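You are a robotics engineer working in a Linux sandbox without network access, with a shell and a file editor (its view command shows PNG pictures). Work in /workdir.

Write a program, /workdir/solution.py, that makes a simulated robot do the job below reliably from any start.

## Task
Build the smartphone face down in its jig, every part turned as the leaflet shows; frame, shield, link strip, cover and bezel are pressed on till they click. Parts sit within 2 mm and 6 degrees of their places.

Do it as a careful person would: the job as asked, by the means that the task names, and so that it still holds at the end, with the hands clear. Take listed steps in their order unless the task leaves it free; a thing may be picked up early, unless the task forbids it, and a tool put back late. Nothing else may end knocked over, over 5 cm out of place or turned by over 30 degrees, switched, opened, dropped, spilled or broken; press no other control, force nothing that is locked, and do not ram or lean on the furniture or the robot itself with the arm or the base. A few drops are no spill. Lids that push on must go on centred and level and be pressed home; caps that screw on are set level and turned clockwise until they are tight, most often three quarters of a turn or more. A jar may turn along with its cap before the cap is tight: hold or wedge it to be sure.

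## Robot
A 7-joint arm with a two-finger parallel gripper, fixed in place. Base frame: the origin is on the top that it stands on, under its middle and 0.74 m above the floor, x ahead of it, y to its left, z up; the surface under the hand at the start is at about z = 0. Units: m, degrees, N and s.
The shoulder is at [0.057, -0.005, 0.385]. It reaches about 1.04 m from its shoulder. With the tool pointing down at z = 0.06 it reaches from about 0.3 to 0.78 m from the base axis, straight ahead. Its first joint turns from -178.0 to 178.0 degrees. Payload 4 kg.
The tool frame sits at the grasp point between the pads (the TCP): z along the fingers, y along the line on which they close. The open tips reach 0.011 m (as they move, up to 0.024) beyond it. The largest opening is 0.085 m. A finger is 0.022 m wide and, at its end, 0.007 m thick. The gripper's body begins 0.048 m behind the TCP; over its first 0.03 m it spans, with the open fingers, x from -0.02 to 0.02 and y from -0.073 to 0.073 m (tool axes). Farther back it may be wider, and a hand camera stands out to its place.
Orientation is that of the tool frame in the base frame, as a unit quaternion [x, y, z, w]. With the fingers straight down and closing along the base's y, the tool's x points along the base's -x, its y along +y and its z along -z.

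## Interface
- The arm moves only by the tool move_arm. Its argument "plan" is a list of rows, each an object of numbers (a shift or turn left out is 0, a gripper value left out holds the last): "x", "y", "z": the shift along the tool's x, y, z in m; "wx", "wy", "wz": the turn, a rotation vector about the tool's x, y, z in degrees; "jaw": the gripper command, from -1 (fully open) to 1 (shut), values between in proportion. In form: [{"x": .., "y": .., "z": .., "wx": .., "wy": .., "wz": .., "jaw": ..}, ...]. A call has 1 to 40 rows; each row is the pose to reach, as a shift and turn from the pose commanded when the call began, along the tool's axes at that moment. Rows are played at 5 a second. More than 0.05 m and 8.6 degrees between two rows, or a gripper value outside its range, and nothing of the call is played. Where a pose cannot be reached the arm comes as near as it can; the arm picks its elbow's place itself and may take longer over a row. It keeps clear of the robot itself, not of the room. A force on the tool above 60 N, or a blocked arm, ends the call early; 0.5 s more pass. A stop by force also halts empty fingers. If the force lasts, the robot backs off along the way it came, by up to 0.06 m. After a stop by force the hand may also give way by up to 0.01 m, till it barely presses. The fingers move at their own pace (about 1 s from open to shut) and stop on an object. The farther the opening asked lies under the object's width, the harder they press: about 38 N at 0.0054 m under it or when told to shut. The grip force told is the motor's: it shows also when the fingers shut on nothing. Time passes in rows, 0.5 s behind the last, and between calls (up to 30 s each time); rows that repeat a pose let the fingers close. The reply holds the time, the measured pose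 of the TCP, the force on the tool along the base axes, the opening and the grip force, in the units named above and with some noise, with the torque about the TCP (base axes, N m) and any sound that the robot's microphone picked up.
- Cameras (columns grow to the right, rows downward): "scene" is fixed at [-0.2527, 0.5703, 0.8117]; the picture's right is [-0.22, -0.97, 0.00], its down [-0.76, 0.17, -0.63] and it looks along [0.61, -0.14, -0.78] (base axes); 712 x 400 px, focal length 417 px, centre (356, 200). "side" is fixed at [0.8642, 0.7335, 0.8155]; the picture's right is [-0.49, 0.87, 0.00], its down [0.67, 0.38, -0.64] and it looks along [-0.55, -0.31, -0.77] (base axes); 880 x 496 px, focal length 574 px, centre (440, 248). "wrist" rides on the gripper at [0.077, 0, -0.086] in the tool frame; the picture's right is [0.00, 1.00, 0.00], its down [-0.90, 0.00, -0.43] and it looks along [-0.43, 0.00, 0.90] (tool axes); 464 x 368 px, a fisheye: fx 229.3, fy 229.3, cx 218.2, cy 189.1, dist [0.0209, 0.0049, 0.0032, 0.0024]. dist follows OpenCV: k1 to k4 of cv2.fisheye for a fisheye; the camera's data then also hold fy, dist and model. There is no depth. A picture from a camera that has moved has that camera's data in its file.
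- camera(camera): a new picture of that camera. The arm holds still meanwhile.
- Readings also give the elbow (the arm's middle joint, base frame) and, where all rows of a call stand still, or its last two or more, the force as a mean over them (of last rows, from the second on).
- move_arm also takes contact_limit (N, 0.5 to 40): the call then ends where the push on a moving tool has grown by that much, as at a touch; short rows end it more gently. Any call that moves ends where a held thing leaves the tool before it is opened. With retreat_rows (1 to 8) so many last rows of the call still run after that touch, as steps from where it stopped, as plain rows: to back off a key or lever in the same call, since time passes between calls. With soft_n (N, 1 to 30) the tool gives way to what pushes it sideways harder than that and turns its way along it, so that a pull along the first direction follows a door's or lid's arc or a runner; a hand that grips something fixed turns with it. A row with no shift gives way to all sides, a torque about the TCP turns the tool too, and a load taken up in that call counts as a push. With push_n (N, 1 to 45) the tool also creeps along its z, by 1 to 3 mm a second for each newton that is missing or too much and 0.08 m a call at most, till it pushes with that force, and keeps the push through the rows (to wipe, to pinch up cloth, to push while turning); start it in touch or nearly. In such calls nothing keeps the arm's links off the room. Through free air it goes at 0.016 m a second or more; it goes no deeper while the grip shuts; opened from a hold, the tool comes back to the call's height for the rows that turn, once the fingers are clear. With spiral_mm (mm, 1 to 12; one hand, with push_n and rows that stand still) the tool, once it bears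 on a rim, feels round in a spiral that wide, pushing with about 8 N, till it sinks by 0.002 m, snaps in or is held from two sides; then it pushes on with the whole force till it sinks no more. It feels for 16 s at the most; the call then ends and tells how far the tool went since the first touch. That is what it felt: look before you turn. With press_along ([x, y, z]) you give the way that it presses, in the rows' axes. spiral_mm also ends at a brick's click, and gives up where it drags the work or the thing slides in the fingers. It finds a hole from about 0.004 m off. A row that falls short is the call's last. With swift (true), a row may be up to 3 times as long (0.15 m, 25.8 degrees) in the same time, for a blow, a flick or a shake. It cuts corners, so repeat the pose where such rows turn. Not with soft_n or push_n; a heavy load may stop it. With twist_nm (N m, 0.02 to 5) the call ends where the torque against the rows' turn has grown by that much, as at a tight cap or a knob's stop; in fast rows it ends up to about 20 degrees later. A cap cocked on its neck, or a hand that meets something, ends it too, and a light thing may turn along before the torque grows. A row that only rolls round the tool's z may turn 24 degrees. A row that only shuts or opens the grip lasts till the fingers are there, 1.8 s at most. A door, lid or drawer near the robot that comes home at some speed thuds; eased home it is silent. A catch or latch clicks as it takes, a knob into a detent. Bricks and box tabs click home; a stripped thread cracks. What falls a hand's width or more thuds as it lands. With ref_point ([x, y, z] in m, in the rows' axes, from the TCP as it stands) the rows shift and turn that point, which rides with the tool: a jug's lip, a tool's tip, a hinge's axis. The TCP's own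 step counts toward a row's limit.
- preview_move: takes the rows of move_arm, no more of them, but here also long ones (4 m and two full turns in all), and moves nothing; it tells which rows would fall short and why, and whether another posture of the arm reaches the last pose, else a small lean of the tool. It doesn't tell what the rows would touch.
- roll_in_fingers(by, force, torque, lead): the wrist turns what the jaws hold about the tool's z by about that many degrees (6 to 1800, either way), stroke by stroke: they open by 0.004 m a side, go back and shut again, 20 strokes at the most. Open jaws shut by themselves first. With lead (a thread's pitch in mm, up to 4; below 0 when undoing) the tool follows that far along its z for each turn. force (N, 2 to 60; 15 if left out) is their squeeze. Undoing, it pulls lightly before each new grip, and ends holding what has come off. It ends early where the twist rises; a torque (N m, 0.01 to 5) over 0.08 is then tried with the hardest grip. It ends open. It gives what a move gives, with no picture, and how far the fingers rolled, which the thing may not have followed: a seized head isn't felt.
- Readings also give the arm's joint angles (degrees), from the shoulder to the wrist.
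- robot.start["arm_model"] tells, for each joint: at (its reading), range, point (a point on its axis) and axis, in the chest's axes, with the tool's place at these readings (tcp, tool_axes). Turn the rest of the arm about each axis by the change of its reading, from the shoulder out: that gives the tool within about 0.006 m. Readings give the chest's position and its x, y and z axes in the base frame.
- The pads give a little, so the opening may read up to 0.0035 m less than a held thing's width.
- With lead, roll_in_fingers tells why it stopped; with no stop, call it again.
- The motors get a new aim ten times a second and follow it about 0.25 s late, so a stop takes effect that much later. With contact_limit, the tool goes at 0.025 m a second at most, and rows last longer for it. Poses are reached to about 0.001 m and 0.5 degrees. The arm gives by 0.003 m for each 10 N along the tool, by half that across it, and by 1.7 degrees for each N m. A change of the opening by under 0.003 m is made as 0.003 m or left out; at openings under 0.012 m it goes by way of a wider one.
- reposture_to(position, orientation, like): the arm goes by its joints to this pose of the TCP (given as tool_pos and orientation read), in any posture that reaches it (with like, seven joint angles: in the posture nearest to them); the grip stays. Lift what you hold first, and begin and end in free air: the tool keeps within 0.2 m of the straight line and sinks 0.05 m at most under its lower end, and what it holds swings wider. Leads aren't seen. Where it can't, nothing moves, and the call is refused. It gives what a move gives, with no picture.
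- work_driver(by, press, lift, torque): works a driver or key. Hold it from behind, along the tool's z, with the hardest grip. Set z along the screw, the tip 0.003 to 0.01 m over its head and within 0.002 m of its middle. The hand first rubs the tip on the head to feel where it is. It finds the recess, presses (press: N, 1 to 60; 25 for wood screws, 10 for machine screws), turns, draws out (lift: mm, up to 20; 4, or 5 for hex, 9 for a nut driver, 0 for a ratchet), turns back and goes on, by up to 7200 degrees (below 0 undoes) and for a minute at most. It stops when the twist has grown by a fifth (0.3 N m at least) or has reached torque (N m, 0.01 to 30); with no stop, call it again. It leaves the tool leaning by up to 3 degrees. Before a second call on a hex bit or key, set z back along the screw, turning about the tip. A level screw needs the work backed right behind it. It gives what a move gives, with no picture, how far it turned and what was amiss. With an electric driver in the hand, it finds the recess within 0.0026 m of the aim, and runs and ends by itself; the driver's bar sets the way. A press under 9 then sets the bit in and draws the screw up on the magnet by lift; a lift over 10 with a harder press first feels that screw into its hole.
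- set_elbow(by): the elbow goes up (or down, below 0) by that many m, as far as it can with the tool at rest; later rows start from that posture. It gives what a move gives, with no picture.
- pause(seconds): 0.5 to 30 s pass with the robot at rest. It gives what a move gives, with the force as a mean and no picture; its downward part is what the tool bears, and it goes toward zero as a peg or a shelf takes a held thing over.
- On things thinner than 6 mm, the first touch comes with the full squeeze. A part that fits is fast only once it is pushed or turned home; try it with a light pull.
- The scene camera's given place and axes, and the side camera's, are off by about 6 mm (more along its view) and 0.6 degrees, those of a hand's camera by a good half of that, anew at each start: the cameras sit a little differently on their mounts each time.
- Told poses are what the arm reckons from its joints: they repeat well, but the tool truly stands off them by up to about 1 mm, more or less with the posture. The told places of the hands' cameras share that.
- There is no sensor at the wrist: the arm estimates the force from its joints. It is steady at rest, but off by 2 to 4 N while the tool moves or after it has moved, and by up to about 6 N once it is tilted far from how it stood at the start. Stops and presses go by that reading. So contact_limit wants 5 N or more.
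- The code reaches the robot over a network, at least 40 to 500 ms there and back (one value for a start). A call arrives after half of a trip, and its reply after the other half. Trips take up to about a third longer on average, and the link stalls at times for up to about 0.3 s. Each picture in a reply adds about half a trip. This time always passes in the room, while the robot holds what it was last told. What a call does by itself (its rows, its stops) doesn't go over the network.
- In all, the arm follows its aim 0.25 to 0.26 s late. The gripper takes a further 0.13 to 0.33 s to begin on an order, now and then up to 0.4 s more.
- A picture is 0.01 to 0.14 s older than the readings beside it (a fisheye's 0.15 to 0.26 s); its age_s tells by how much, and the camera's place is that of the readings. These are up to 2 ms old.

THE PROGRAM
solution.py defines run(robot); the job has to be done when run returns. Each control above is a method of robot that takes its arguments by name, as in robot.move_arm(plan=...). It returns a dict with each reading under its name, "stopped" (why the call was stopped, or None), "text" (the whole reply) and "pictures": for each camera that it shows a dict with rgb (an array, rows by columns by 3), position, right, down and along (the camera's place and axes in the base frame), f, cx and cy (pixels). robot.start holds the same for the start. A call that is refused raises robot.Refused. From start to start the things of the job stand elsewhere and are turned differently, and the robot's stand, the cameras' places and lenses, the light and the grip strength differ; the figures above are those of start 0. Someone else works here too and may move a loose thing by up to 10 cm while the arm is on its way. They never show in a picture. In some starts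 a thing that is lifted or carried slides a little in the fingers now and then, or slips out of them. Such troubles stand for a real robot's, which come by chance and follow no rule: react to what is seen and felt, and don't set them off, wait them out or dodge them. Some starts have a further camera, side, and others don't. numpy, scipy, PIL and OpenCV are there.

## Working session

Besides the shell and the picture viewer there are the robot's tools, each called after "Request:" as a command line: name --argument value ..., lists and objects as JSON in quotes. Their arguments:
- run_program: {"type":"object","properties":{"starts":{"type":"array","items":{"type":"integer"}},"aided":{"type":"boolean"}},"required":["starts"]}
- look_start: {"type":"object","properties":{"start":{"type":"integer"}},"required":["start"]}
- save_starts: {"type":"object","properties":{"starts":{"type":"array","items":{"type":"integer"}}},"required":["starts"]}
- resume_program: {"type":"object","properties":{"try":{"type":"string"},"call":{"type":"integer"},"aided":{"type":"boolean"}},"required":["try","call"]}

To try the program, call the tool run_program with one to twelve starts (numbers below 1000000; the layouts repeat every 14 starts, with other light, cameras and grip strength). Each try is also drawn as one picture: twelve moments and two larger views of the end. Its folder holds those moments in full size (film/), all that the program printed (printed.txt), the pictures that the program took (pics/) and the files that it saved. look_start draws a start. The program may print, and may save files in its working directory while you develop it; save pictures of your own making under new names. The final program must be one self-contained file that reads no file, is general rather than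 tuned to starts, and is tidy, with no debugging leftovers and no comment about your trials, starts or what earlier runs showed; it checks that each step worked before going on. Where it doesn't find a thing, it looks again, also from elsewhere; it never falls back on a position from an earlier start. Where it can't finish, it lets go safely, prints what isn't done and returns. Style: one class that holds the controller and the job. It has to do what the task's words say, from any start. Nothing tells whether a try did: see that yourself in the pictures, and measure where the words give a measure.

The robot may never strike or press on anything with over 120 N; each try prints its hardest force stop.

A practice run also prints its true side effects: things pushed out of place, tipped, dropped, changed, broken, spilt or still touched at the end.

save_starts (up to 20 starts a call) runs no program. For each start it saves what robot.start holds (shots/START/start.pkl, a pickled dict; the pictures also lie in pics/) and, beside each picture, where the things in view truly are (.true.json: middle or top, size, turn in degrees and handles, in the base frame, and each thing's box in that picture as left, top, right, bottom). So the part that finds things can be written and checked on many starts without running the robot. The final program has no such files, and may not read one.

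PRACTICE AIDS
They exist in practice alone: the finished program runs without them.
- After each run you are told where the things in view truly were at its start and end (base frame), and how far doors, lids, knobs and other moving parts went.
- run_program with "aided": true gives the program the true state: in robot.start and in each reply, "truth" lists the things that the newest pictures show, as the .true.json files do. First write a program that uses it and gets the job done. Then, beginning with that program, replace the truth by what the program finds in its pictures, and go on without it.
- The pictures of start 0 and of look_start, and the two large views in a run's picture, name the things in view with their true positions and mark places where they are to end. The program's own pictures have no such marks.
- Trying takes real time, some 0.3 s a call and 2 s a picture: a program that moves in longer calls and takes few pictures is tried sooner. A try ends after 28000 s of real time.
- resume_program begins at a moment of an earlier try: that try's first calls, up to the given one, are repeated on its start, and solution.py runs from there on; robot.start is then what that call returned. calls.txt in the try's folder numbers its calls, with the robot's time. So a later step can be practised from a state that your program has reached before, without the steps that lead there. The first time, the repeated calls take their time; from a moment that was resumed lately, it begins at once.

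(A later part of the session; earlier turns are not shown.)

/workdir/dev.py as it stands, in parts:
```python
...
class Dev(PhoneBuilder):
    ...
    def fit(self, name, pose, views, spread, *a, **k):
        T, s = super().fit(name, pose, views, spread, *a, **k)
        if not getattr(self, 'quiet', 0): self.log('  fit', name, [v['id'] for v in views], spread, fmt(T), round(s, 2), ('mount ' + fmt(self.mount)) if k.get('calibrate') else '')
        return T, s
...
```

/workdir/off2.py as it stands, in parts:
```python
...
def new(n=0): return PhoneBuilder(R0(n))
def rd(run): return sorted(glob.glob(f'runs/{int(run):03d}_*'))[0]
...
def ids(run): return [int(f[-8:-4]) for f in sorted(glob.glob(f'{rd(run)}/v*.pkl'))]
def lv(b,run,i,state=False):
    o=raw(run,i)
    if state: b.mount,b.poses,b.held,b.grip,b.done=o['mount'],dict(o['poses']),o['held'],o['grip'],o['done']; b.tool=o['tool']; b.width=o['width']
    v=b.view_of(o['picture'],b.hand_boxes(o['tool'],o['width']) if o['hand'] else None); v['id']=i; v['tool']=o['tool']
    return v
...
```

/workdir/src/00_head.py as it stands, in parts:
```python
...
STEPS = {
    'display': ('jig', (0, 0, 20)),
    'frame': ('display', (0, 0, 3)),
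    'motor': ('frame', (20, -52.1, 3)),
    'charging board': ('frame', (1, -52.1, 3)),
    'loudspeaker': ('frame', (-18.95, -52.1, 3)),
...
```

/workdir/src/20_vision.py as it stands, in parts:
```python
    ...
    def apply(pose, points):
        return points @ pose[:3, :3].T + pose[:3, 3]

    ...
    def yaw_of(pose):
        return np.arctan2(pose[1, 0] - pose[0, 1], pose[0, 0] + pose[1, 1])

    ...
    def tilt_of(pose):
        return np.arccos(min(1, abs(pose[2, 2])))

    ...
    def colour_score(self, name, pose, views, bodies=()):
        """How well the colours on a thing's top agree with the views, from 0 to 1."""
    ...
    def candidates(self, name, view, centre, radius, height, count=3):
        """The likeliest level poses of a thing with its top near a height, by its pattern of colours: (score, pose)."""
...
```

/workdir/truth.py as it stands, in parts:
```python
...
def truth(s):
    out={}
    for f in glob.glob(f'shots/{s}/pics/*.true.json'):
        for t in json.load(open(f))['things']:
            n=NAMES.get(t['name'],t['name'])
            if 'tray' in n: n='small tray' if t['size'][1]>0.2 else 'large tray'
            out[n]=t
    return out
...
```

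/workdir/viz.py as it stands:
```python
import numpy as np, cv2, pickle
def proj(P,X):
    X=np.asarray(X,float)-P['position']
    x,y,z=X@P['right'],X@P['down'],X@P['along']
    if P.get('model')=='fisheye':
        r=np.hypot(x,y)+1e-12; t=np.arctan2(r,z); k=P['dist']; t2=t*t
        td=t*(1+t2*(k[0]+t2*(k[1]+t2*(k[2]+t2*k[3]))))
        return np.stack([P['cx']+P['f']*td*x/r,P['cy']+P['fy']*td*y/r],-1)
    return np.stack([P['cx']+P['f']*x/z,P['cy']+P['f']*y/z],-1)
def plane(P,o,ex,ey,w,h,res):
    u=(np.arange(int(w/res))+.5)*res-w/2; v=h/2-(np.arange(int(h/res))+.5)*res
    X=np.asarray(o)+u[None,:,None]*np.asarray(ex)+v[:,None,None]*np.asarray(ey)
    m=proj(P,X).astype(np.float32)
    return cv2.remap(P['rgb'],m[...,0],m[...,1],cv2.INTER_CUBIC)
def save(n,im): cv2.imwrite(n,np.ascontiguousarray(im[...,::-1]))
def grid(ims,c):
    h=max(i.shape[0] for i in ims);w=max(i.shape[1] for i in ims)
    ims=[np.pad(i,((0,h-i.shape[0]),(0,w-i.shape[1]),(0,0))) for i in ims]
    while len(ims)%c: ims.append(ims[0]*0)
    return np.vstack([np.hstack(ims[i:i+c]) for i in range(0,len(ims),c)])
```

Request:
run_program --starts '[0,2,5,9,10,11,13,7]'

```text
start 0: the program ran to its end; ended at 91 s after 50 calls; force stops 0; side effects: none; picture: runs/008_start0/film.png
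truly, at the start (base frame, m): display panel middle [0.196, 0.511, 0.007], turned -97.0 degrees; black loudspeaker middle [0.11, 0.375, 0.014], turned 180.0 degrees; blue charging board middle [0.056, 0.375, 0.013], turned 180.0 degrees; vibration motor middle [0.06, 0.437, 0.014], turned 180.0 degrees; green main board middle [0.105, 0.313, 0.014], turned 180.0 degrees; white earpiece middle [0.208, 0.437, 0.014], turned 180.0 degrees; gold camera middle [0.158, 0.437, 0.014], turned 180.0 degrees; silver camera middle [0.11, 0.437, 0.015], turned 180.0 degrees; flat phone battery middle [0.395, 0.505, 0.002], turned -87.0 degrees; phone frame middle [0.586, 0.417, 0.014], turned 108.0 degrees; copper shield middle [0.032, 0.313, 0.012], turned 180.0 degrees; orange link strip middle [-0.008, 0.403, 0.012], turned 180.0 degrees; teal phone cover middle [0.668, 0.354, 0.009], turned -176.0 degrees; camera bezel middle [0.18, 0.389, 0.013], turned 180.0 degrees; smartphone leaflet middle [0.384, 0.065, 0.133], turned -166.0 degrees; blue parts tray middle [0.576, 0.348, 0.006], turned -176.0 degrees
truly, at the end (base frame, m): display panel middle [0.196, 0.511, 0.007], turned -97.0 degrees; black loudspeaker middle [0.11, 0.375, 0.014], turned 180.0 degrees; blue charging board middle [0.056, 0.375, 0.013], turned 180.0 degrees; vibration motor middle [0.06, 0.437, 0.014], turned 180.0 degrees; green main board middle [0.105, 0.313, 0.014], turned 180.0 degrees; white earpiece middle [0.208, 0.437, 0.014], turned 180.0 degrees; gold camera middle [0.158, 0.437, 0.014], turned 180.0 degrees; silver camera middle [0.11, 0.437, 0.015], turned 180.0 degrees; flat phone battery middle [0.395, 0.505, 0.002], turned -87.0 degrees; phone frame middle [0.586, 0.417,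 0.014], turned 108.0 degrees; copper shield middle [0.032, 0.313, 0.012], turned 180.0 degrees; orange link strip middle [-0.008, 0.403, 0.012], turned 180.0 degrees; teal phone cover middle [0.668, 0.354, 0.009], turned -176.0 degrees; camera bezel middle [0.18, 0.389, 0.013], turned 180.0 degrees; blue parts tray middle [0.1, 0.375, 0.007], turned 180.0 degrees
jig [339.96, 355.93, 0.06] [179.8, -0.1, -0.1] mount [4.47, 1.92, 8.19] [0.0, 0.2, -0.5]

start 2: the program ran to its end; ended at 120 s after 49 calls; force stops 0; side effects: none; picture: runs/008_start2/film.png
truly, at the start (base frame, m): display panel middle [0.704, -0.203, 0.013], turned 104.0 degrees; black loudspeaker middle [0.408, 0.052, 0.014], turned 140.0 degrees; blue charging board middle [0.366, 0.086, 0.013], turned 140.0 degrees; vibration motor middle [0.408, 0.131, 0.014], turned 140.0 degrees; green main board middle [0.364, 0.007, 0.014], turned 140.0 degrees; white earpiece middle [0.523, 0.037, 0.014], turned 140.0 degrees; gold camera middle [0.484, 0.069, 0.014], turned 140.0 degrees; silver camera middle [0.447, 0.1, 0.015], turned 140.0 degrees; flat phone battery middle [0.438, 0.217, 0.002], turned -156.0 degrees; phone frame middle [0.823, -0.282, 0.015], turned 149.0 degrees; copper shield middle [0.427, -0.025, 0.012], turned -165.0 degrees; orange link strip middle [0.334, 0.148, 0.012], turned 140.0 degrees; teal phone cover middle [0.856, -0.34, 0.009], turned 149.0 degrees; camera bezel middle [0.47, 0.018, 0.013], turned 140.0 degrees; blue parts tray middle [0.4, 0.058, 0.007], turned 140.0 degrees; phone jig middle [0.562, -0.131, 0.013], turned 135.0 degrees
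truly, at the end (base frame, m): display panel middle [0.704, -0.203, 0.013], turned 104.0 degrees; black loudspeaker middle [0.408, 0.052, 0.014], turned 140.0 degrees; blue charging board middle [0.366, 0.086, 0.013], turned 140.0 degrees; vibration motor middle [0.408, 0.131, 0.014], turned 140.0 degrees; green main board middle [0.364, 0.007, 0.014], turned 140.0 degrees; white earpiece middle [0.523, 0.037, 0.014], turned 140.0 degrees; gold camera middle [0.484, 0.069, 0.014], turned 140.0 degrees; silver camera middle [0.447, 0.1, 0.015], turned 140.0 degrees; flat phone battery middle [0.438, 0.217, 0.002], turned -156.0 degrees; phone frame middle [0.823, -0.282, 0.015], turned 149.0 degrees; copper shield middle [0.427, -0.025, 0.012], turned -165.0 degrees; orange link strip middle [0.334, 0.148, 0.012], turned 140.0 degrees; teal phone cover middle [0.856, -0.34, 0.009], turned 149.0 degrees; camera bezel middle [0.47, 0.018, 0.013], turned 140.0 degrees; blue parts tray middle [0.4, 0.058, 0.007], turned 140.0 degrees
jig [562.88, -129.89, -0.04] [135.2, 0.0, -0.1] mount [0.34, -1.07, -3.17] [-0.3, 0.2, 0.4]

start 5: the program ran to its end; ended at 107 s after 49 calls; force stops 0; side effects: none; picture: runs/008_start5/film.png
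truly, at the start (base frame, m): display panel middle [0.869, -0.302, 0.015], turned -179.0 degrees; black loudspeaker middle [0.412, 0.051, 0.014], turned 137.0 degrees; blue charging board middle [0.372, 0.088, 0.013], turned 137.0 degrees; vibration motor middle [0.417, 0.131, 0.014], turned 137.0 degrees; green main board middle [0.366, 0.009, 0.014], turned 137.0 degrees; white earpiece middle [0.526, 0.03, 0.014], turned 137.0 degrees; gold camera middle [0.489, 0.064, 0.014], turned 137.0 degrees; silver camera middle [0.454, 0.097, 0.015], turned 137.0 degrees; flat phone battery middle [0.395, 0.232, 0.01], turned -79.0 degrees; phone frame middle [0.728, -0.204, 0.013], turned -57.0 degrees; copper shield middle [0.312, 0.059, 0.012], turned 137.0 degrees; orange link strip middle [0.344, 0.152, 0.012], turned 137.0 degrees; teal phone cover middle [0.853, -0.3, 0.009], turned 156.0 degrees; camera bezel middle [0.473, 0.014, 0.013], turned 137.0 degrees; blue parts tray middle [0.405, 0.058, 0.007], turned 137.0 degrees; phone jig middle [0.562, -0.131, 0.013], turned 135.0 degrees
truly, at the end (base frame, m): display panel middle [0.869, -0.302, 0.015], turned -179.0 degrees; black loudspeaker middle [0.412, 0.051, 0.014], turned 137.0 degrees; blue charging board middle [0.372, 0.088, 0.013], turned 137.0 degrees; vibration motor middle [0.417, 0.131, 0.014], turned 137.0 degrees; green main board middle [0.366, 0.009, 0.014], turned 137.0 degrees; white earpiece middle [0.526, 0.03, 0.014], turned 137.0 degrees; gold camera middle [0.489, 0.064, 0.014], turned 137.0 degrees; silver camera middle [0.454, 0.097, 0.015], turned 137.0 degrees; flat phone battery middle [0.395, 0.232, 0.01], turned -79.0 degrees; phone frame middle [0.728, -0.204, 0.013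], turned -57.0 degrees; copper shield middle [0.312, 0.059, 0.012], turned 137.0 degrees; orange link strip middle [0.344, 0.152, 0.012], turned 137.0 degrees; teal phone cover middle [0.853, -0.3, 0.009], turned 156.0 degrees; camera bezel middle [0.473, 0.014, 0.013], turned 137.0 degrees; blue parts tray middle [0.405, 0.058, 0.007], turned 137.0 degrees
jig [561.43, -131.1, -0.04] [135.3, -0.2, 0.0] mount [1.47, -2.64, 0.08] [-0.3, 0.4, -0.1]

start 9: the program ran to its end; ended at 108 s after 49 calls; force stops 0; side effects: none; picture: runs/008_start9/film.png
truly, at the start (base frame, m): display panel middle [0.756, -0.29, 0.013], turned 27.0 degrees; black loudspeaker middle [0.272, 0.117, 0.014], turned 135.0 degrees; blue charging board middle [0.234, 0.155, 0.013], turned 135.0 degrees; vibration motor middle [0.281, 0.196, 0.014], turned 135.0 degrees; green main board middle [0.225, 0.076, 0.014], turned 135.0 degrees; white earpiece middle [0.385, 0.091, 0.014], turned 135.0 degrees; gold camera middle [0.35, 0.127, 0.014], turned 135.0 degrees; silver camera middle [0.316, 0.161, 0.015], turned 135.0 degrees; flat phone battery middle [0.445, 0.138, 0.002], turned 139.0 degrees; phone frame middle [0.553, -0.247, 0.013], turned -122.0 degrees; copper shield middle [0.286, 0.046, 0.01], turned 119.0 degrees; orange link strip middle [0.209, 0.22, 0.012], turned 135.0 degrees; teal phone cover middle [0.696, -0.283, 0.009], turned 140.0 degrees; camera bezel middle [0.332, 0.077, 0.013], turned 135.0 degrees; phone jig middle [0.421, -0.06, 0.013], turned 135.0 degrees; blue parts tray middle [0.625, -0.224, 0.006], turned 140.0 degrees
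truly, at the end (base frame, m): display panel middle [0.756, -0.29, 0.013], turned 27.0 degrees; black loudspeaker middle [0.272, 0.117, 0.014], turned 135.0 degrees; blue charging board middle [0.234, 0.155, 0.013], turned 135.0 degrees; vibration motor middle [0.281, 0.196, 0.014], turned 135.0 degrees; green main board middle [0.225, 0.076, 0.014], turned 135.0 degrees; white earpiece middle [0.385, 0.091, 0.014], turned 135.0 degrees; gold camera middle [0.35, 0.127, 0.014], turned 135.0 degrees; silver camera middle [0.316, 0.161, 0.015], turned 135.0 degrees; flat phone battery middle [0.445, 0.138, 0.002], turned 139.0 degrees; phone frame middle [0.553, -0.247, 0.013], turned -122.0 degrees; copper shield middle [0.286, 0.046, 0.01], turned 119.0 degrees; orange link strip middle [0.209, 0.22, 0.012], turned 135.0 degrees; teal phone cover middle [0.696, -0.283, 0.009], turned 140.0 degrees; camera bezel middle [0.332, 0.077, 0.013], turned 135.0 degrees; blue parts tray middle [0.265, 0.124, 0.007], turned 135.0 degrees
jig [420.84, -59.57, 0.16] [135.3, 0.0, -0.1] mount [0.7, -2.7, -9.02] [-0.1, 0.2, -0.1]

start 10: the program ran to its end; ended at 113 s after 49 calls; force stops 0; side effects: none; picture: runs/008_start10/film.png
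truly, at the start (base frame, m): display panel middle [0.639, -0.136, 0.013], turned 143.0 degrees; black loudspeaker middle [0.344, 0.13, 0.014], turned 134.0 degrees; blue charging board middle [0.306, 0.169, 0.013], turned 134.0 degrees; vibration motor middle [0.354, 0.209, 0.014], turned 134.0 degrees; green main board middle [0.295, 0.091, 0.014], turned 134.0 degrees; white earpiece middle [0.456, 0.102, 0.014], turned 134.0 degrees; gold camera middle [0.422, 0.138, 0.014], turned 134.0 degrees; silver camera middle [0.388, 0.173, 0.015], turned 134.0 degrees; flat phone battery middle [0.431, 0.043, 0.011], turned 23.0 degrees; phone frame middle [0.736, -0.198, 0.015], turned -114.0 degrees; copper shield middle [0.245, 0.143, 0.012], turned 134.0 degrees; orange link strip middle [0.282, 0.234, 0.012], turned 134.0 degrees; teal phone cover middle [0.787, -0.246, 0.009], turned 143.0 degrees; camera bezel middle [0.402, 0.089, 0.013], turned 134.0 degrees; smartphone leaflet middle [0.293, -0.248, 0.133], turned 125.0 degrees; phone jig middle [0.491, -0.06, 0.013], turned 135.0 degrees
truly, at the end (base frame, m): display panel middle [0.639, -0.136, 0.013], turned 143.0 degrees; black loudspeaker middle [0.344, 0.13, 0.014], turned 134.0 degrees; blue charging board middle [0.306, 0.169, 0.013], turned 134.0 degrees; vibration motor middle [0.354, 0.209, 0.014], turned 134.0 degrees; green main board middle [0.295, 0.091, 0.014], turned 134.0 degrees; white earpiece middle [0.456, 0.102, 0.014], turned 134.0 degrees; gold camera middle [0.422, 0.138, 0.014], turned 134.0 degrees; silver camera middle [0.388, 0.173, 0.015], turned 134.0 degrees; flat phone battery middle [0.431, 0.043, 0.011], turned 23.0 degrees; phone frame middle [0.736, -0.198,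 0.015], turned -114.0 degrees; copper shield middle [0.245, 0.143, 0.012], turned 134.0 degrees; orange link strip middle [0.282, 0.234, 0.012], turned 134.0 degrees; teal phone cover middle [0.787, -0.246, 0.009], turned 143.0 degrees; camera bezel middle [0.402, 0.089, 0.013], turned 134.0 degrees; blue parts tray middle [0.337, 0.137, 0.007], turned 134.0 degrees
jig [491.07, -60.23, 0.06] [135.3, 0.0, -0.0] mount [0.68, 2.91, 6.76] [-0.3, 0.0, 0.0]

start 11: the program ran to its end; ended at 100 s after 49 calls; force stops 0; side effects: none; picture: runs/008_start11/film.png
truly, at the start (base frame, m): display panel middle [0.556, -0.193, 0.013], turned -11.0 degrees; black loudspeaker middle [0.336, 0.137, 0.014], turned 131.0 degrees; blue charging board middle [0.301, 0.177, 0.013], turned 131.0 degrees; vibration motor middle [0.35, 0.215, 0.014], turned 131.0 degrees; green main board middle [0.286, 0.1, 0.014], turned 131.0 degrees; white earpiece middle [0.447, 0.103, 0.014], turned 131.0 degrees; gold camera middle [0.414, 0.141, 0.014], turned 131.0 degrees; silver camera middle [0.383, 0.177, 0.015], turned 131.0 degrees; flat phone battery middle [0.596, -0.094, 0.013], turned 124.0 degrees; phone frame middle [0.723, -0.198, 0.015], turned -45.0 degrees; copper shield middle [0.392, 0.123, 0.009], turned 34.0 degrees; orange link strip middle [0.28, 0.244, 0.012], turned 131.0 degrees; teal phone cover middle [0.782, -0.229, 0.009], turned 148.0 degrees; camera bezel middle [0.4, 0.1, 0.013], turned 128.0 degrees; phone jig middle [0.491, -0.06, 0.013], turned 135.0 degrees; blue parts tray middle [0.329, 0.144, 0.007], turned 131.0 degrees
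truly, at the end (base frame, m): display panel middle [0.556, -0.193, 0.013], turned -11.0 degrees; black loudspeaker middle [0.336, 0.137, 0.014], turned 131.0 degrees; blue charging board middle [0.301, 0.177, 0.013], turned 131.0 degrees; vibration motor middle [0.35, 0.215, 0.014], turned 131.0 degrees; green main board middle [0.286, 0.1, 0.014], turned 131.0 degrees; white earpiece middle [0.447, 0.103, 0.014], turned 131.0 degrees; gold camera middle [0.414, 0.141, 0.014], turned 131.0 degrees; silver camera middle [0.383, 0.177, 0.015], turned 131.0 degrees; flat phone battery middle [0.596, -0.094, 0.013], turned 124.0 degrees; phone frame middle [0.723, -0.198, 0.015], turned -45.0 degrees; copper shield middle [0.392, 0.123, 0.009], turned 34.0 degrees; orange link strip middle [0.28, 0.244, 0.012], turned 131.0 degrees; teal phone cover middle [0.782, -0.229, 0.009], turned 148.0 degrees; camera bezel middle [0.4, 0.1, 0.013], turned 128.0 degrees; blue parts tray middle [0.329, 0.144, 0.007], turned 131.0 degrees
jig [491.4, -59.3, -0.14] [135.4, 0.1, -0.1] mount [-0.58, 2.07, 0.78] [-0.1, 0.2, -0.3]

start 13: the program ran to its end; ended at 100 s after 52 calls; force stops 0; side effects: none; picture: runs/008_start13/film.png
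truly, at the start (base frame, m): display panel middle [0.603, 0.403, 0.012], turned 17.0 degrees; black loudspeaker middle [0.193, 0.33, 0.014], turned -180.0 degrees; blue charging board middle [0.139, 0.33, 0.013], turned -180.0 degrees; vibration motor middle [0.143, 0.392, 0.014], turned -180.0 degrees; green main board middle [0.188, 0.268, 0.014], turned -180.0 degrees; white earpiece middle [0.291, 0.392, 0.014], turned -180.0 degrees; gold camera middle [0.241, 0.392, 0.014], turned -180.0 degrees; silver camera middle [0.193, 0.392, 0.015], turned -180.0 degrees; flat phone battery middle [-0.026, 0.356, 0.002], turned 132.0 degrees; phone frame middle [0.749, 0.286, 0.015], turned 155.0 degrees; copper shield middle [0.123, 0.282, 0.01], turned -52.0 degrees; orange link strip middle [0.075, 0.357, 0.012], turned -180.0 degrees; teal phone cover middle [0.799, 0.321, 0.009], turned -174.0 degrees; camera bezel middle [0.263, 0.344, 0.013], turned -180.0 degrees; smartphone leaflet middle [0.469, 0.026, 0.133], turned -174.0 degrees; phone jig middle [0.44, 0.305, 0.013], turned 180.0 degrees
truly, at the end (base frame, m): display panel middle [0.603, 0.403, 0.012], turned 17.0 degrees; black loudspeaker middle [0.193, 0.33, 0.014], turned -180.0 degrees; blue charging board middle [0.139, 0.33, 0.013], turned -180.0 degrees; vibration motor middle [0.143, 0.392, 0.014], turned -180.0 degrees; green main board middle [0.188, 0.268, 0.014], turned -180.0 degrees; white earpiece middle [0.291, 0.392, 0.014], turned -180.0 degrees; gold camera middle [0.241, 0.392, 0.014], turned -180.0 degrees; silver camera middle [0.193, 0.392, 0.015], turned -180.0 degrees; flat phone battery middle [-0.026, 0.356, 0.002], turned 132.0 degrees; phone frame middle [0.749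, 0.286, 0.015], turned 155.0 degrees; copper shield middle [0.123, 0.282, 0.01], turned -52.0 degrees; orange link strip middle [0.075, 0.357, 0.012], turned -180.0 degrees; teal phone cover middle [0.799, 0.321, 0.009], turned -174.0 degrees; camera bezel middle [0.263, 0.344, 0.013], turned -180.0 degrees; blue parts tray middle [0.183, 0.33, 0.007], turned -180.0 degrees
jig [440.5, 305.4, -0.04] [-179.8, -0.0, -0.1] mount [-0.7, 0.68, -1.83] [-0.1, -0.3, 0.0]

start 7: the program ran to its end; ended at 103 s after 52 calls; force stops 0; side effects: none; picture: runs/008_start7/film.png
truly, at the start (base frame, m): display panel middle [0.582, 0.227, 0.013], turned 97.0 degrees; black loudspeaker middle [0.16, 0.325, 0.014], turned 180.0 degrees; blue charging board middle [0.106, 0.325, 0.013], turned 180.0 degrees; vibration motor middle [0.11, 0.387, 0.014], turned 180.0 degrees; green main board middle [0.155, 0.263, 0.014], turned 180.0 degrees; white earpiece middle [0.258, 0.387, 0.014], turned 180.0 degrees; gold camera middle [0.208, 0.387, 0.014], turned 180.0 degrees; silver camera middle [0.16, 0.387, 0.015], turned 180.0 degrees; flat phone battery middle [-0.017, 0.316, 0.01], turned 154.0 degrees; phone frame middle [0.669, 0.373, 0.014], turned -56.0 degrees; copper shield middle [0.082, 0.263, 0.012], turned 180.0 degrees; orange link strip middle [0.042, 0.353, 0.012], turned 180.0 degrees; teal phone cover middle [0.762, 0.343, 0.009], turned -172.0 degrees; camera bezel middle [0.23, 0.339, 0.013], turned 180.0 degrees; phone jig middle [0.39, 0.305, 0.013], turned 180.0 degrees; blue parts tray middle [0.15, 0.325, 0.007], turned 180.0 degrees
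truly, at the end (base frame, m): display panel middle [0.582, 0.227, 0.013], turned 97.0 degrees; black loudspeaker middle [0.16, 0.325, 0.014], turned 180.0 degrees; blue charging board middle [0.106, 0.325, 0.013], turned 180.0 degrees; vibration motor middle [0.11, 0.387, 0.014], turned 180.0 degrees; green main board middle [0.155, 0.263, 0.014], turned 180.0 degrees; white earpiece middle [0.258, 0.387, 0.014], turned 180.0 degrees; gold camera middle [0.208, 0.387, 0.014], turned 180.0 degrees; silver camera middle [0.16, 0.387, 0.015], turned 180.0 degrees; flat phone battery middle [-0.017, 0.316, 0.01], turned 154.0 degrees; phone frame middle [0.669, 0.373, 0.014], turned -56.0 degrees; copper shield middle [0.082, 0.263, 0.012], turned 180.0 degrees; orange link strip middle [0.042, 0.353, 0.012], turned 180.0 degrees; teal phone cover middle [0.762, 0.343, 0.009], turned -172.0 degrees; camera bezel middle [0.23, 0.339, 0.013], turned 180.0 degrees; blue parts tray middle [0.15, 0.325, 0.007], turned 180.0 degrees
jig [390.89, 304.99, 0.36] [-179.5, -0.2, -0.1] mount [-0.72, 2.78, -6.93] [-0.4, 0.3, -0.1]
```

```bash
cd /workdir; ls runs; grep -h refused runs/0{08,09,1?}_*/log.txt
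```

```text
002_start13
003_start0
005_start0
006_start0
007_start0
008_start0
008_start10
008_start11
008_start13
008_start2
008_start5
008_start7
008_start9
[43 t84.7]   refused reposture_to was refused: it found no way there; nothing moved [-0.09817891966034718, 0.3967372747231865, 0.1830745017593625] [ 112.   33.    0.  108.    0.   39. -142.]
[43 t90.5]   refused reposture_to was refused: it found no way there; nothing moved [0.0020372420465233987, 0.3445969001487655, 0.1826260954060045] [ 99.  26.   0. 123.  -0.  31. -69.]
[43 t90.5]   refused reposture_to was refused: it found no way there; nothing moved [0.0020372420465233987, 0.3445969001487655, 0.1826260954060045] [ 86.  28. -17. 122.  15.  32. -85.]
[43 t90.5]   refused reposture_to was refused: it found no way there; nothing moved [0.0020372420465233987, 0.3445969001487655, 0.1826260954060045] [112.  27.  17. 123. -15.  32. -54.]
[43 t92.8]   refused reposture_to was refused: it found no way there; nothing moved [-0.047701847261932155, 0.34050050083475525, 0.1838082071190855] [ 107.   27.    0.  121.    0.   32. -137.]
[43 t92.8]   refused reposture_to was refused: it found no way there; nothing moved [-0.047701847261932155, 0.34050050083475525, 0.1838082071190855] [  95.   28.  -17.  121.   15.   33. -152.]
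[43 t92.8]   refused reposture_to was refused: it found no way there; nothing moved [-0.047701847261932155, 0.34050050083475525, 0.1838082071190855] [ 120.   27.   17.  122.  -14.   33. -123.]grep: runs/009_*/log.txt: No such file or directory
grep: runs/01?_*/log.txt: No such file or directory
```

```bash
cd /workdir; sed -i 's|^def rd(run).*|def rd(run): return sorted(glob.glob(f"runs/{run[0]:03d}_start{run[1]}" if isinstance(run,tuple) else f"runs/{int(run):03d}_*"))[0]|' off2.py; python3 - <<'E'
from off2 import *
b=new(); ims=[]
for s in (0,7,13):
    I=ids((8,s)); V=[lv(b,(8,s),i,True) for i in I]; print(s,[(v['id'],v['hand'] is not None) for v in V])
    W=[v for v in V if v['hand']]; F=[v for v in V if not v['hand']]
    ims+=[W[-2]['rgb'],W[-1]['rgb'],cv2.resize(F[-2 if len(F)>2 else -1]['rgb'],(655,368))]
save('tmp/a.png',np.vstack([np.hstack(ims[i:i+3]) for i in (0,3,6)]))
E
tail -4 runs/008_start7/trace.txt | cut -c1-220;  tail -4 runs/008_start13/trace.txt | cut -c1-220
```

```text
0 [(2, False), (3, False), (5, True), (8, True), (11, True), (14, True), (17, True), (20, True), (23, True), (26, True), (37, True), (40, True), (43, True), (46, True), (47, False), (48, False)]
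7 [(2, False), (3, False), (5, True), (8, True), (11, True), (14, True), (17, True), (20, True), (23, True), (26, True), (37, True), (40, True), (43, True), (46, True), (47, False), (48, False)]
13 [(2, False), (3, False), (5, True), (8, True), (11, True), (14, True), (17, True), (20, True), (23, True), (26, True), (37, True), (40, True), (43, True), (46, True), (47, False), (48, False)]
42 92.8 pause 0 {'seconds': 0.5} [172.5, 342.2, 183.3] [149.9, -0.1, -0.2] w 0.0851 0.1 F [0.42, 0.45, 1.34] q [73.1, 27.2, 1.9, 120.8, -1.6, 31.8, -100.0] None []
44 98.5 reposture_to 0 {} [-47.7, 340.9, 183.4] [150.2, -0.1, -0.2] w 0.0851 0.0 F [0.4, -0.3, 0.1] q [84.5, 31.1, -31.3, 120.3, 27.8, 35.5, -165.0] None []
45 99.8 pause 0 {'seconds': 0.5} [-47.6, 340.9, 183.4] [150.2, -0.1, -0.2] w 0.0851 0.0 F [0.43, -0.3, 0.0] q [84.4, 31.1, -31.3, 120.3, 27.8, 35.5, -165.0] None []
49 102.6 pause 0 {'seconds': 0.5} [-47.5, 340.9, 183.4] [150.2, -0.1, -0.2] w 0.0851 0.1 F [0.44, -0.31, -0.04] q [84.4, 31.1, -31.3, 120.3, 27.8, 35.5, -165.0] None []
42 90.5 pause 0 {'seconds': 0.5} [222.4, 346.0, 182.4] [-150.2, 0.3, -0.2] w 0.0851 0.0 F [0.28, 0.14, 2.53] q [64.9, 29.1, 0.2, 116.9, 0.1, 33.7, -35.0] None []
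44 95.9 reposture_to 0 {} [1.5, 345.0, 182.5] [-150.0, 0.2, 0.3] w 0.0851 0.0 F [-0.8, 0.0, 1.4] q [75.6, 31.0, -32.6, 121.4, 28.9, 35.5, -98.6] None []
45 97.1 pause 0 {'seconds': 0.5} [1.8, 345.0, 182.5] [-150.0, 0.2, 0.3] w 0.0851 0.0 F [-0.71, 0.01, 1.43] q [75.5, 31.0, -32.6, 121.4, 28.9, 35.5, -98.5] None []
49 99.6 pause 0 {'seconds': 0.5} [1.8, 345.0, 182.5] [-150.0, 0.2, 0.3] w 0.0851 0.1 F [-0.69, -0.01, 1.41] q [75.5, 31.0, -32.6, 121.4, 28.9, 35.5, -98.5] None []
```

View /workdir/tmp/a.png

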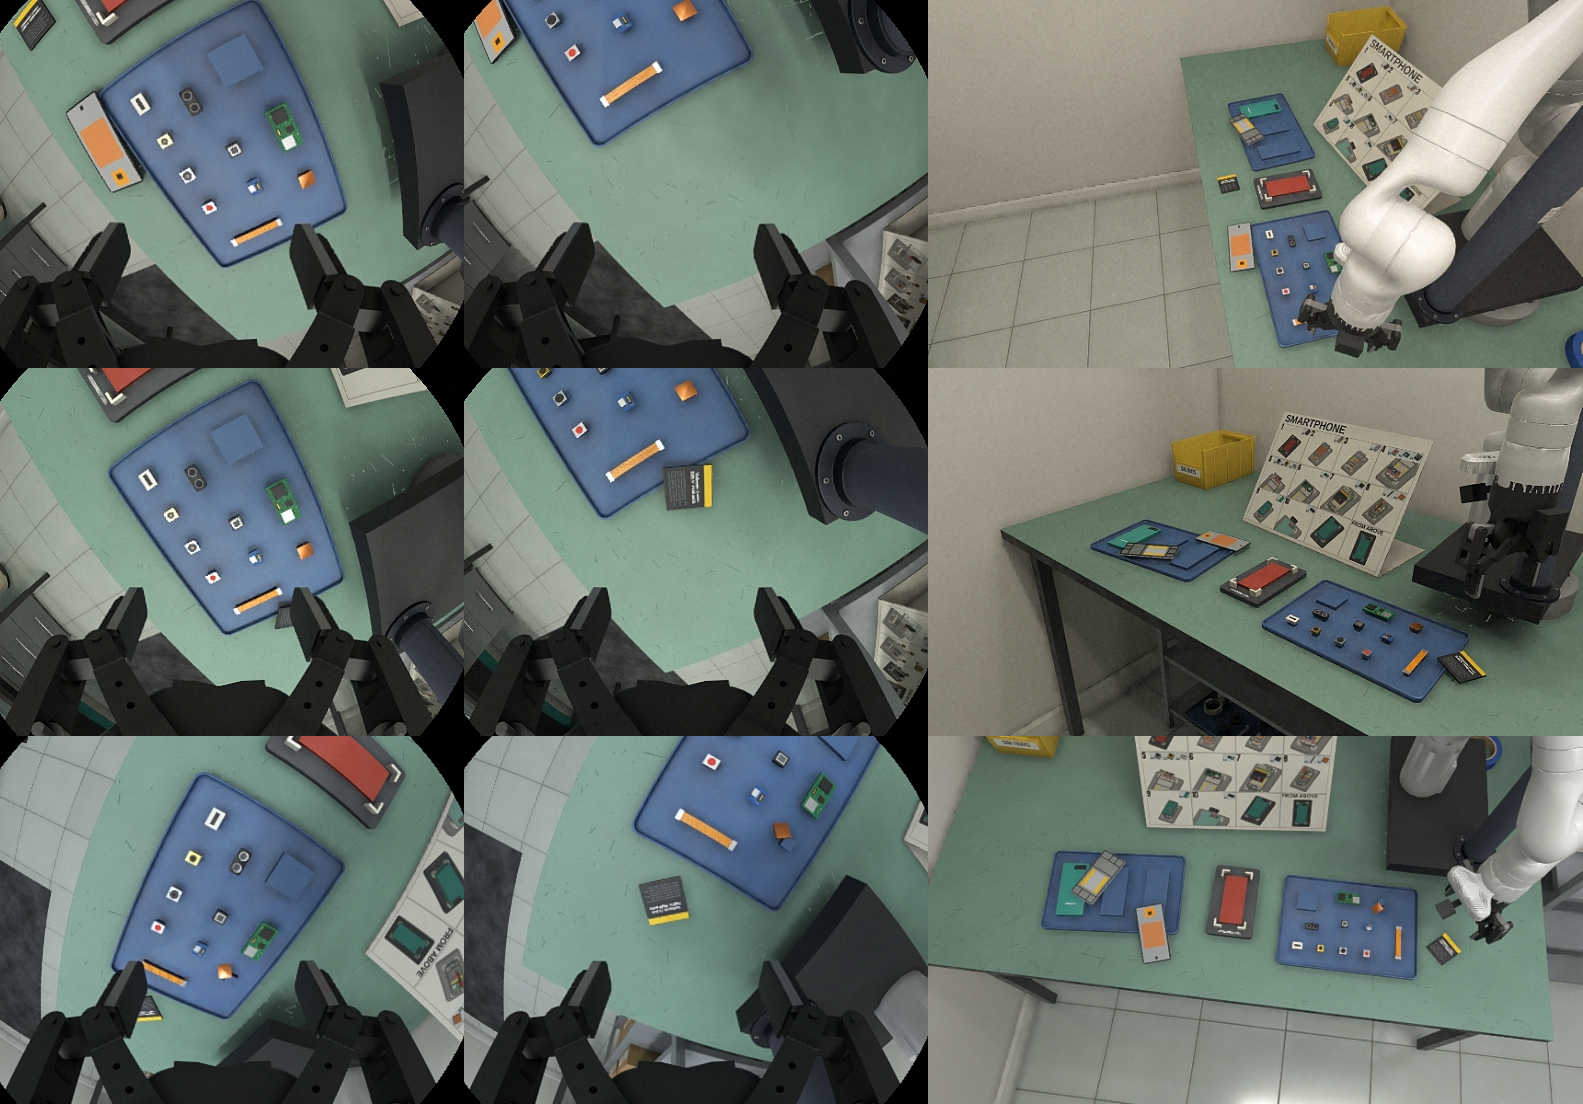

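```bash
cd /workdir; cat > t2.py <<'E'
from off2 import *
def survey(run):
    b=new(); I=ids(run); ck=pickle.load(open(glob.glob(rd(run)+'/ck_*survey.pkl')[0],'rb'))
    V=[lv(b,run,i) for i in I]; b.mount=ck['mount']; b.poses=ck['poses']
    W=[v for v in V if v['hand']]; W=W[2:4]+W[-4:]
    for v,x in zip(W,(0,0,-.22,-.44,.22,.44)): v['middle']=b.apply(b.poses['jig'],np.array([x,-.04*(x!=0),.01]))
    return b,W,[v for v in V if not v['hand']]
def err(b,n,T,t):
    c=b.apply(T,np.array([0,0,b.models[n]['size'][2]/2]))
    return np.round((c-t['centre'])*1e3).astype(int).tolist(), int(round((np.degrees(b.yaw_of(T))-t['yaw']+180)%360-180)), int(round(np.degrees(b.tilt_of(T)))), t['tilt']
if __name__=='__main__':
  for s in map(int,sys.argv[1:]):
    b,W,F=survey((8,s)); TT=truth(s); print('---',s)
    for n in ['small tray','large tray']+list(STEPS):
        t0=time.time()
        C=sorted([c for v in W[1:] for c in b.candidates(n,v,v['middle'],.15,.015 if 'tray' not in n else .008,2)],key=lambda c:-c[0]); t1=time.time()-t0
        out=[]
        for sc,T in C[:5]:
            if any(np.linalg.norm(T[:2,3]-o[3][:2,3])<.008 for o in out): continue
            near=[v for v in W if np.linalg.norm((v['middle']-T[:3,3])[:2])<.24]
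            T,sh=b.fit(n,T,near,(8,8,5,8,10),(6,4,3,2,2))
            out.append((round(sc,2),round(sh,2),round(b.colour_score(n,T,near),2),T))
        out.sort(key=lambda o:-o[1]*o[2])
        print(n.ljust(14),err(b,n,out[0][3],TT[n]) if n in TT else '',[tuple(map(float,o[:3])) for o in out[:3]],round(t1,1),round(time.time()-t0-t1,1))
E
python3 t2.py 0 5 10 11
```

```text
--- 0
small tray      [(0.34, 0.77, 0.4), (0.32, 0.46, 0.48), (0.35, 0.54, 0.34)] 1.3 0.2
large tray     ([0, 2, -6], 0, 1, 0) [(0.34, 0.67, 0.48), (0.28, 0.62, 0.41), (0.37, 0.58, 0.34)] 0.8 0.2
display        ([1, 2, 0], 0, 9, 10) [(0.6, 0.86, 0.75), (0.29, 0.46, 0.28), (0.2, 0.17, 0.29)] 0.9 0.3
frame          ([0, 1, -1], -1, 4, 2) [(0.54, 0.79, 0.77), (0.38, 0.35, 0.39), (0.23, 0.34, 0.33)] 1.5 0.4
motor          ([-1, 1, -1], -180, 1, 0) [(0.68, 0.83, 0.62), (0.25, 0.49, 0.18), (0.24, 0.42, 0.21)] 0.6 0.1
charging board ([-1, 1, -1], 0, 1, 0) [(0.26, 0.57, 0.3), (0.22, 0.29, 0.11), (0.23, 0.26, 0.11)] 1.1 0.2
loudspeaker    ([2, 1, 7], -179, 6, 0) [(0.6, 0.94, 0.61), (0.57, 0.67, 0.7), (0.48, 0.63, 0.73)] 0.6 0.2
silver camera  ([0, 1, -2], -179, 2, 0) [(0.61, 0.82, 0.79), (0.47, 0.53, 0.46), (0.43, 0.31, 0.66)] 0.6 0.1
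gold camera    ([47, 3, -1], -89, 5, 0) [(0.37, 0.46, 0.28), (0.37, 0.41, 0.3), (0.28, 0.39, 0.29)] 0.6 0.2
earpiece       ([0, 2, -1], 180, 1, 0) [(0.78, 0.97, 0.77), (0.51, 0.49, 0.71), (0.42, 0.43, 0.62)] 0.6 0.1
main board     ([0, 2, 2], 0, 3, 0) [(0.45, 0.66, 0.44), (0.23, 0.18, 0.16), (0.22, 0.25, 0.11)] 2.4 0.3
battery        ([1, 1, 1], 0, 1, 0) [(0.76, 0.95, 0.75), (0.24, 0.31, 0.25), (0.28, 0.22, 0.26)] 0.9 0.2
shield         ([-1, 1, -2], -179, 1, 0) [(0.75, 0.9, 0.8), (0.7, 0.94, 0.72), (0.46, 0.39, 0.66)] 0.4 0.1
link strip     ([-1, 2, -1], 180, 3, 0) [(0.78, 0.95, 0.74), (0.77, 0.4, 0.74), (0.69, 0.13, 0.81)] 1.5 0.1
cover          ([0, 1, 0], -1, 2, 0) [(0.71, 0.81, 0.59), (0.26, 0.26, 0.42), (0.34, 0.24, 0.41)] 0.5 0.1
bezel          ([0, 1, 0], 179, 5, 0) [(0.81, 0.74, 0.82), (0.41, 0.27, 0.61), (0.41, 0.33, 0.48)] 0.7 0.3
--- 5
small tray     ([-4, 0, -8], -180, 1, 0) [(0.41, 0.74, 0.48), (0.44, 0.43, 0.41), (0.3, 0.5, 0.35)] 1.3 0.2
large tray      [(0.47, 0.74, 0.38), (0.37, 0.57, 0.49), (0.31, 0.33, 0.23)] 0.7 0.1
display        ([-1, -1, 0], 0, 1, 0) [(0.66, 0.9, 0.81), (0.29, 0.37, 0.27), (0.28, 0.08, 0.32)] 0.8 0.3
frame          ([-1, 0, -1], 0, 1, 0) [(0.75, 0.88, 0.77), (0.28, 0.53, 0.61), (0.31, 0.4, 0.38)] 1.5 0.6
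motor          ([-1, 0, 0], 0, 2, 0) [(0.7, 0.94, 0.62), (0.29, 0.28, 0.19), (0.27, 0.27, 0.16)] 0.6 0.1
charging board ([0, 0, 0], 0, 5, 0) [(0.37, 0.58, 0.31), (0.24, 0.15, 0.07), (0.23, 0.14, 0.07)] 1.1 0.2
loudspeaker    ([-2, 0, -1], -91, 7, 0) [(0.68, 0.76, 0.63), (0.49, 0.65, 0.65), (0.58, 0.55, 0.68)] 0.6 0.2
silver camera  ([-2, 1, -4], -90, 3, 0) [(0.81, 0.96, 0.86), (0.41, 0.42, 0.68), (0.43, 0.52, 0.47)] 0.6 0.2
gold camera    ([37, -37, 3], -89, 3, 0) [(0.4, 0.48, 0.37), (0.39, 0.46, 0.36), (0.38, 0.43, 0.34)] 0.6 0.2
earpiece       ([-1, 0, -2], 1, 2, 0) [(0.81, 0.99, 0.83), (0.49, 0.74, 0.7), (0.44, 0.44, 0.71)] 0.7 0.2
main board     ([0, 0, 0], -1, 1, 0) [(0.43, 0.63, 0.44), (0.22, 0.21, 0.16), (0.23, 0.2, 0.16)] 2.5 0.3
battery        ([-2, -1, 2], -1, 14, 12) [(0.73, 0.85, 0.79), (0.31, 0.27, 0.33), (0.34, 0.22, 0.28)] 1.0 0.2
shield         ([0, -1, 0], 0, 1, 0) [(0.79, 0.96, 0.81), (0.78, 0.85, 0.74), (0.61, 0.52, 0.76)] 0.4 0.1
link strip     ([-1, -1, 1], 1, 4, 0) [(0.85, 0.99, 0.79), (0.79, 0.43, 0.78), (0.79, 0.41, 0.78)] 1.5 0.1
cover          ([0, 1, 1], 0, 5, 0) [(0.31, 0.42, 0.2), (0.25, 0.19, 0.24), (0.21, 0.15, 0.07)] 0.5 0.2
bezel          ([-2, 0, -1], 1, 3, 0) [(0.64, 0.71, 0.74), (0.39, 0.36, 0.66), (0.4, 0.36, 0.65)] 0.6 0.2
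--- 10
small tray      [(0.36, 0.79, 0.38), (0.31, 0.61, 0.26), (0.3, 0.51, 0.31)] 1.3 0.2
large tray      [(0.34, 0.86, 0.24), (0.36, 0.6, 0.32), (0.24, 0.3, 0.41)] 0.7 0.2
display        ([0, 0, -1], 1, 1, 0) [(0.59, 0.61, 0.7), (0.24, 0.4, 0.23), (0.3, 0.1, 0.32)] 0.9 0.2
frame          ([0, 1, -1], 0, 1, 2) [(0.44, 0.59, 0.57), (0.29, 0.27, 0.39), (0.21, 0.23, 0.29)] 1.5 0.5
motor          ([-1, 0, 0], 0, 3, 0) [(0.51, 0.64, 0.44), (0.26, 0.39, 0.21), (0.24, 0.18, 0.18)] 0.6 0.1
charging board ([0, -1, 0], -2, 3, 0) [(0.23, 0.44, 0.17), (0.23, 0.2, 0.12), (0.25, 0.16, 0.12)] 1.1 0.2
loudspeaker    ([63, -47, -3], 2, 1, 0) [(0.62, 0.53, 0.65), (0.47, 0.4, 0.54), (0.44, 0.35, 0.59)] 0.6 0.2
silver camera  ([61, -126, -2], -110, 8, 0) [(0.42, 0.34, 0.69), (0.46, 0.34, 0.54), (0.4, 0.3, 0.52)] 0.6 0.2
gold camera    ([-16, -90, -7], -119, 3, 0) [(0.33, 0.31, 0.38), (0.31, 0.38, 0.26), (0.23, 0.21, 0.15)] 0.6 0.1
earpiece       ([-36, -63, -5], -109, 3, 0) [(0.46, 0.46, 0.78), (0.47, 0.43, 0.76), (0.46, 0.33, 0.73)] 0.7 0.2
main board     ([1, -2, 2], 1, 5, 0) [(0.38, 0.6, 0.34), (0.23, 0.27, 0.07), (0.23, 0.08, 0.12)] 2.5 0.2
battery        ([-1, 0, 0], 0, 8, 8) [(0.51, 0.67, 0.43), (0.25, 0.26, 0.34), (0.23, 0.16, 0.21)] 1.0 0.2
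shield         ([0, 0, 1], 0, 5, 0) [(0.62, 0.87, 0.63), (0.43, 0.41, 0.6), (0.49, 0.38, 0.59)] 0.4 0.1
link strip     ([-1, -1, 0], 0, 6, 0) [(0.63, 0.76, 0.44), (0.68, 0.34, 0.69), (0.66, 0.32, 0.67)] 1.6 0.2
cover          ([0, 1, -1], 1, 1, 0) [(0.63, 0.81, 0.58), (0.26, 0.11, 0.31), (0.29, 0.07, 0.32)] 0.5 0.1
bezel          ([-1, -1, -1], 1, 10, 0) [(0.6, 0.5, 0.61), (0.43, 0.23, 0.7), (0.42, 0.2, 0.7)] 0.7 0.2
--- 11
small tray     ([0, -3, -5], 180, 2, 0) [(0.83, 0.74, 0.76), (0.47, 0.43, 0.42), (0.4, 0.35, 0.42)] 1.4 0.2
large tray      [(0.76, 0.57, 0.76), (0.52, 0.79, 0.42), (0.37, 0.13, 0.35)] 0.8 0.1
display        ([1, 1, -1], 0, 0, 0) [(0.71, 0.83, 0.8), (0.31, 0.51, 0.28), (0.28, 0.1, 0.3)] 0.8 0.3
frame          ([1, 0, -1], 0, 3, 2) [(0.64, 0.79, 0.83), (0.41, 0.43, 0.58), (0.26, 0.15, 0.36)] 1.5 0.3
motor          ([0, 0, 1], 1, 1, 0) [(0.69, 0.79, 0.61), (0.26, 0.19, 0.16), (0.25, 0.09, 0.11)] 0.6 0.1
charging board ([1, 0, 1], -1, 4, 0) [(0.37, 0.58, 0.33), (0.23, 0.42, 0.13), (0.23, 0.23, 0.14)] 1.1 0.1
loudspeaker    ([1, -1, 1], 2, 4, 0) [(0.6, 0.7, 0.47), (0.51, 0.48, 0.53), (0.49, 0.41, 0.51)] 0.6 0.2
silver camera  ([0, 0, 1], -90, 1, 0) [(0.71, 0.86, 0.8), (0.52, 0.48, 0.52), (0.42, 0.4, 0.55)] 0.6 0.2
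gold camera    ([0, 0, -1], 0, 4, 0) [(0.29, 0.72, 0.4), (0.38, 0.28, 0.42), (0.39, 0.32, 0.35)] 0.6 0.1
earpiece       ([0, 0, -1], 0, 4, 0) [(0.76, 0.98, 0.74), (0.52, 0.51, 0.66), (0.49, 0.4, 0.62)] 0.7 0.2
main board     ([1, 0, 1], 0, 1, 0) [(0.42, 0.65, 0.41), (0.26, 0.19, 0.17), (0.23, 0.19, 0.17)] 2.4 0.3
battery        ([0, 1, 1], 0, 2, 0) [(0.77, 0.79, 0.81), (0.33, 0.28, 0.46), (0.24, 0.15, 0.21)] 1.0 0.2
shield         ([157, -360, 6], 42, 8, 26) [(0.8, 0.66, 0.82), (0.72, 0.78, 0.64), (0.56, 0.5, 0.75)] 0.4 0.1
link strip     ([0, -1, 0], -180, 2, 0) [(0.83, 0.96, 0.79), (0.77, 0.31, 0.82), (0.77, 0.32, 0.79)] 1.5 0.1
cover          ([0, 1, -1], 0, 4, 0) [(0.67, 0.77, 0.68), (0.36, 0.15, 0.41), (0.32, 0.1, 0.33)] 0.5 0.1
bezel          ([-1, -1, 0], 0, 24, 27) [(0.58, 0.55, 0.63), (0.45, 0.3, 0.66), (0.44, 0.28, 0.7)] 0.7 0.3
```

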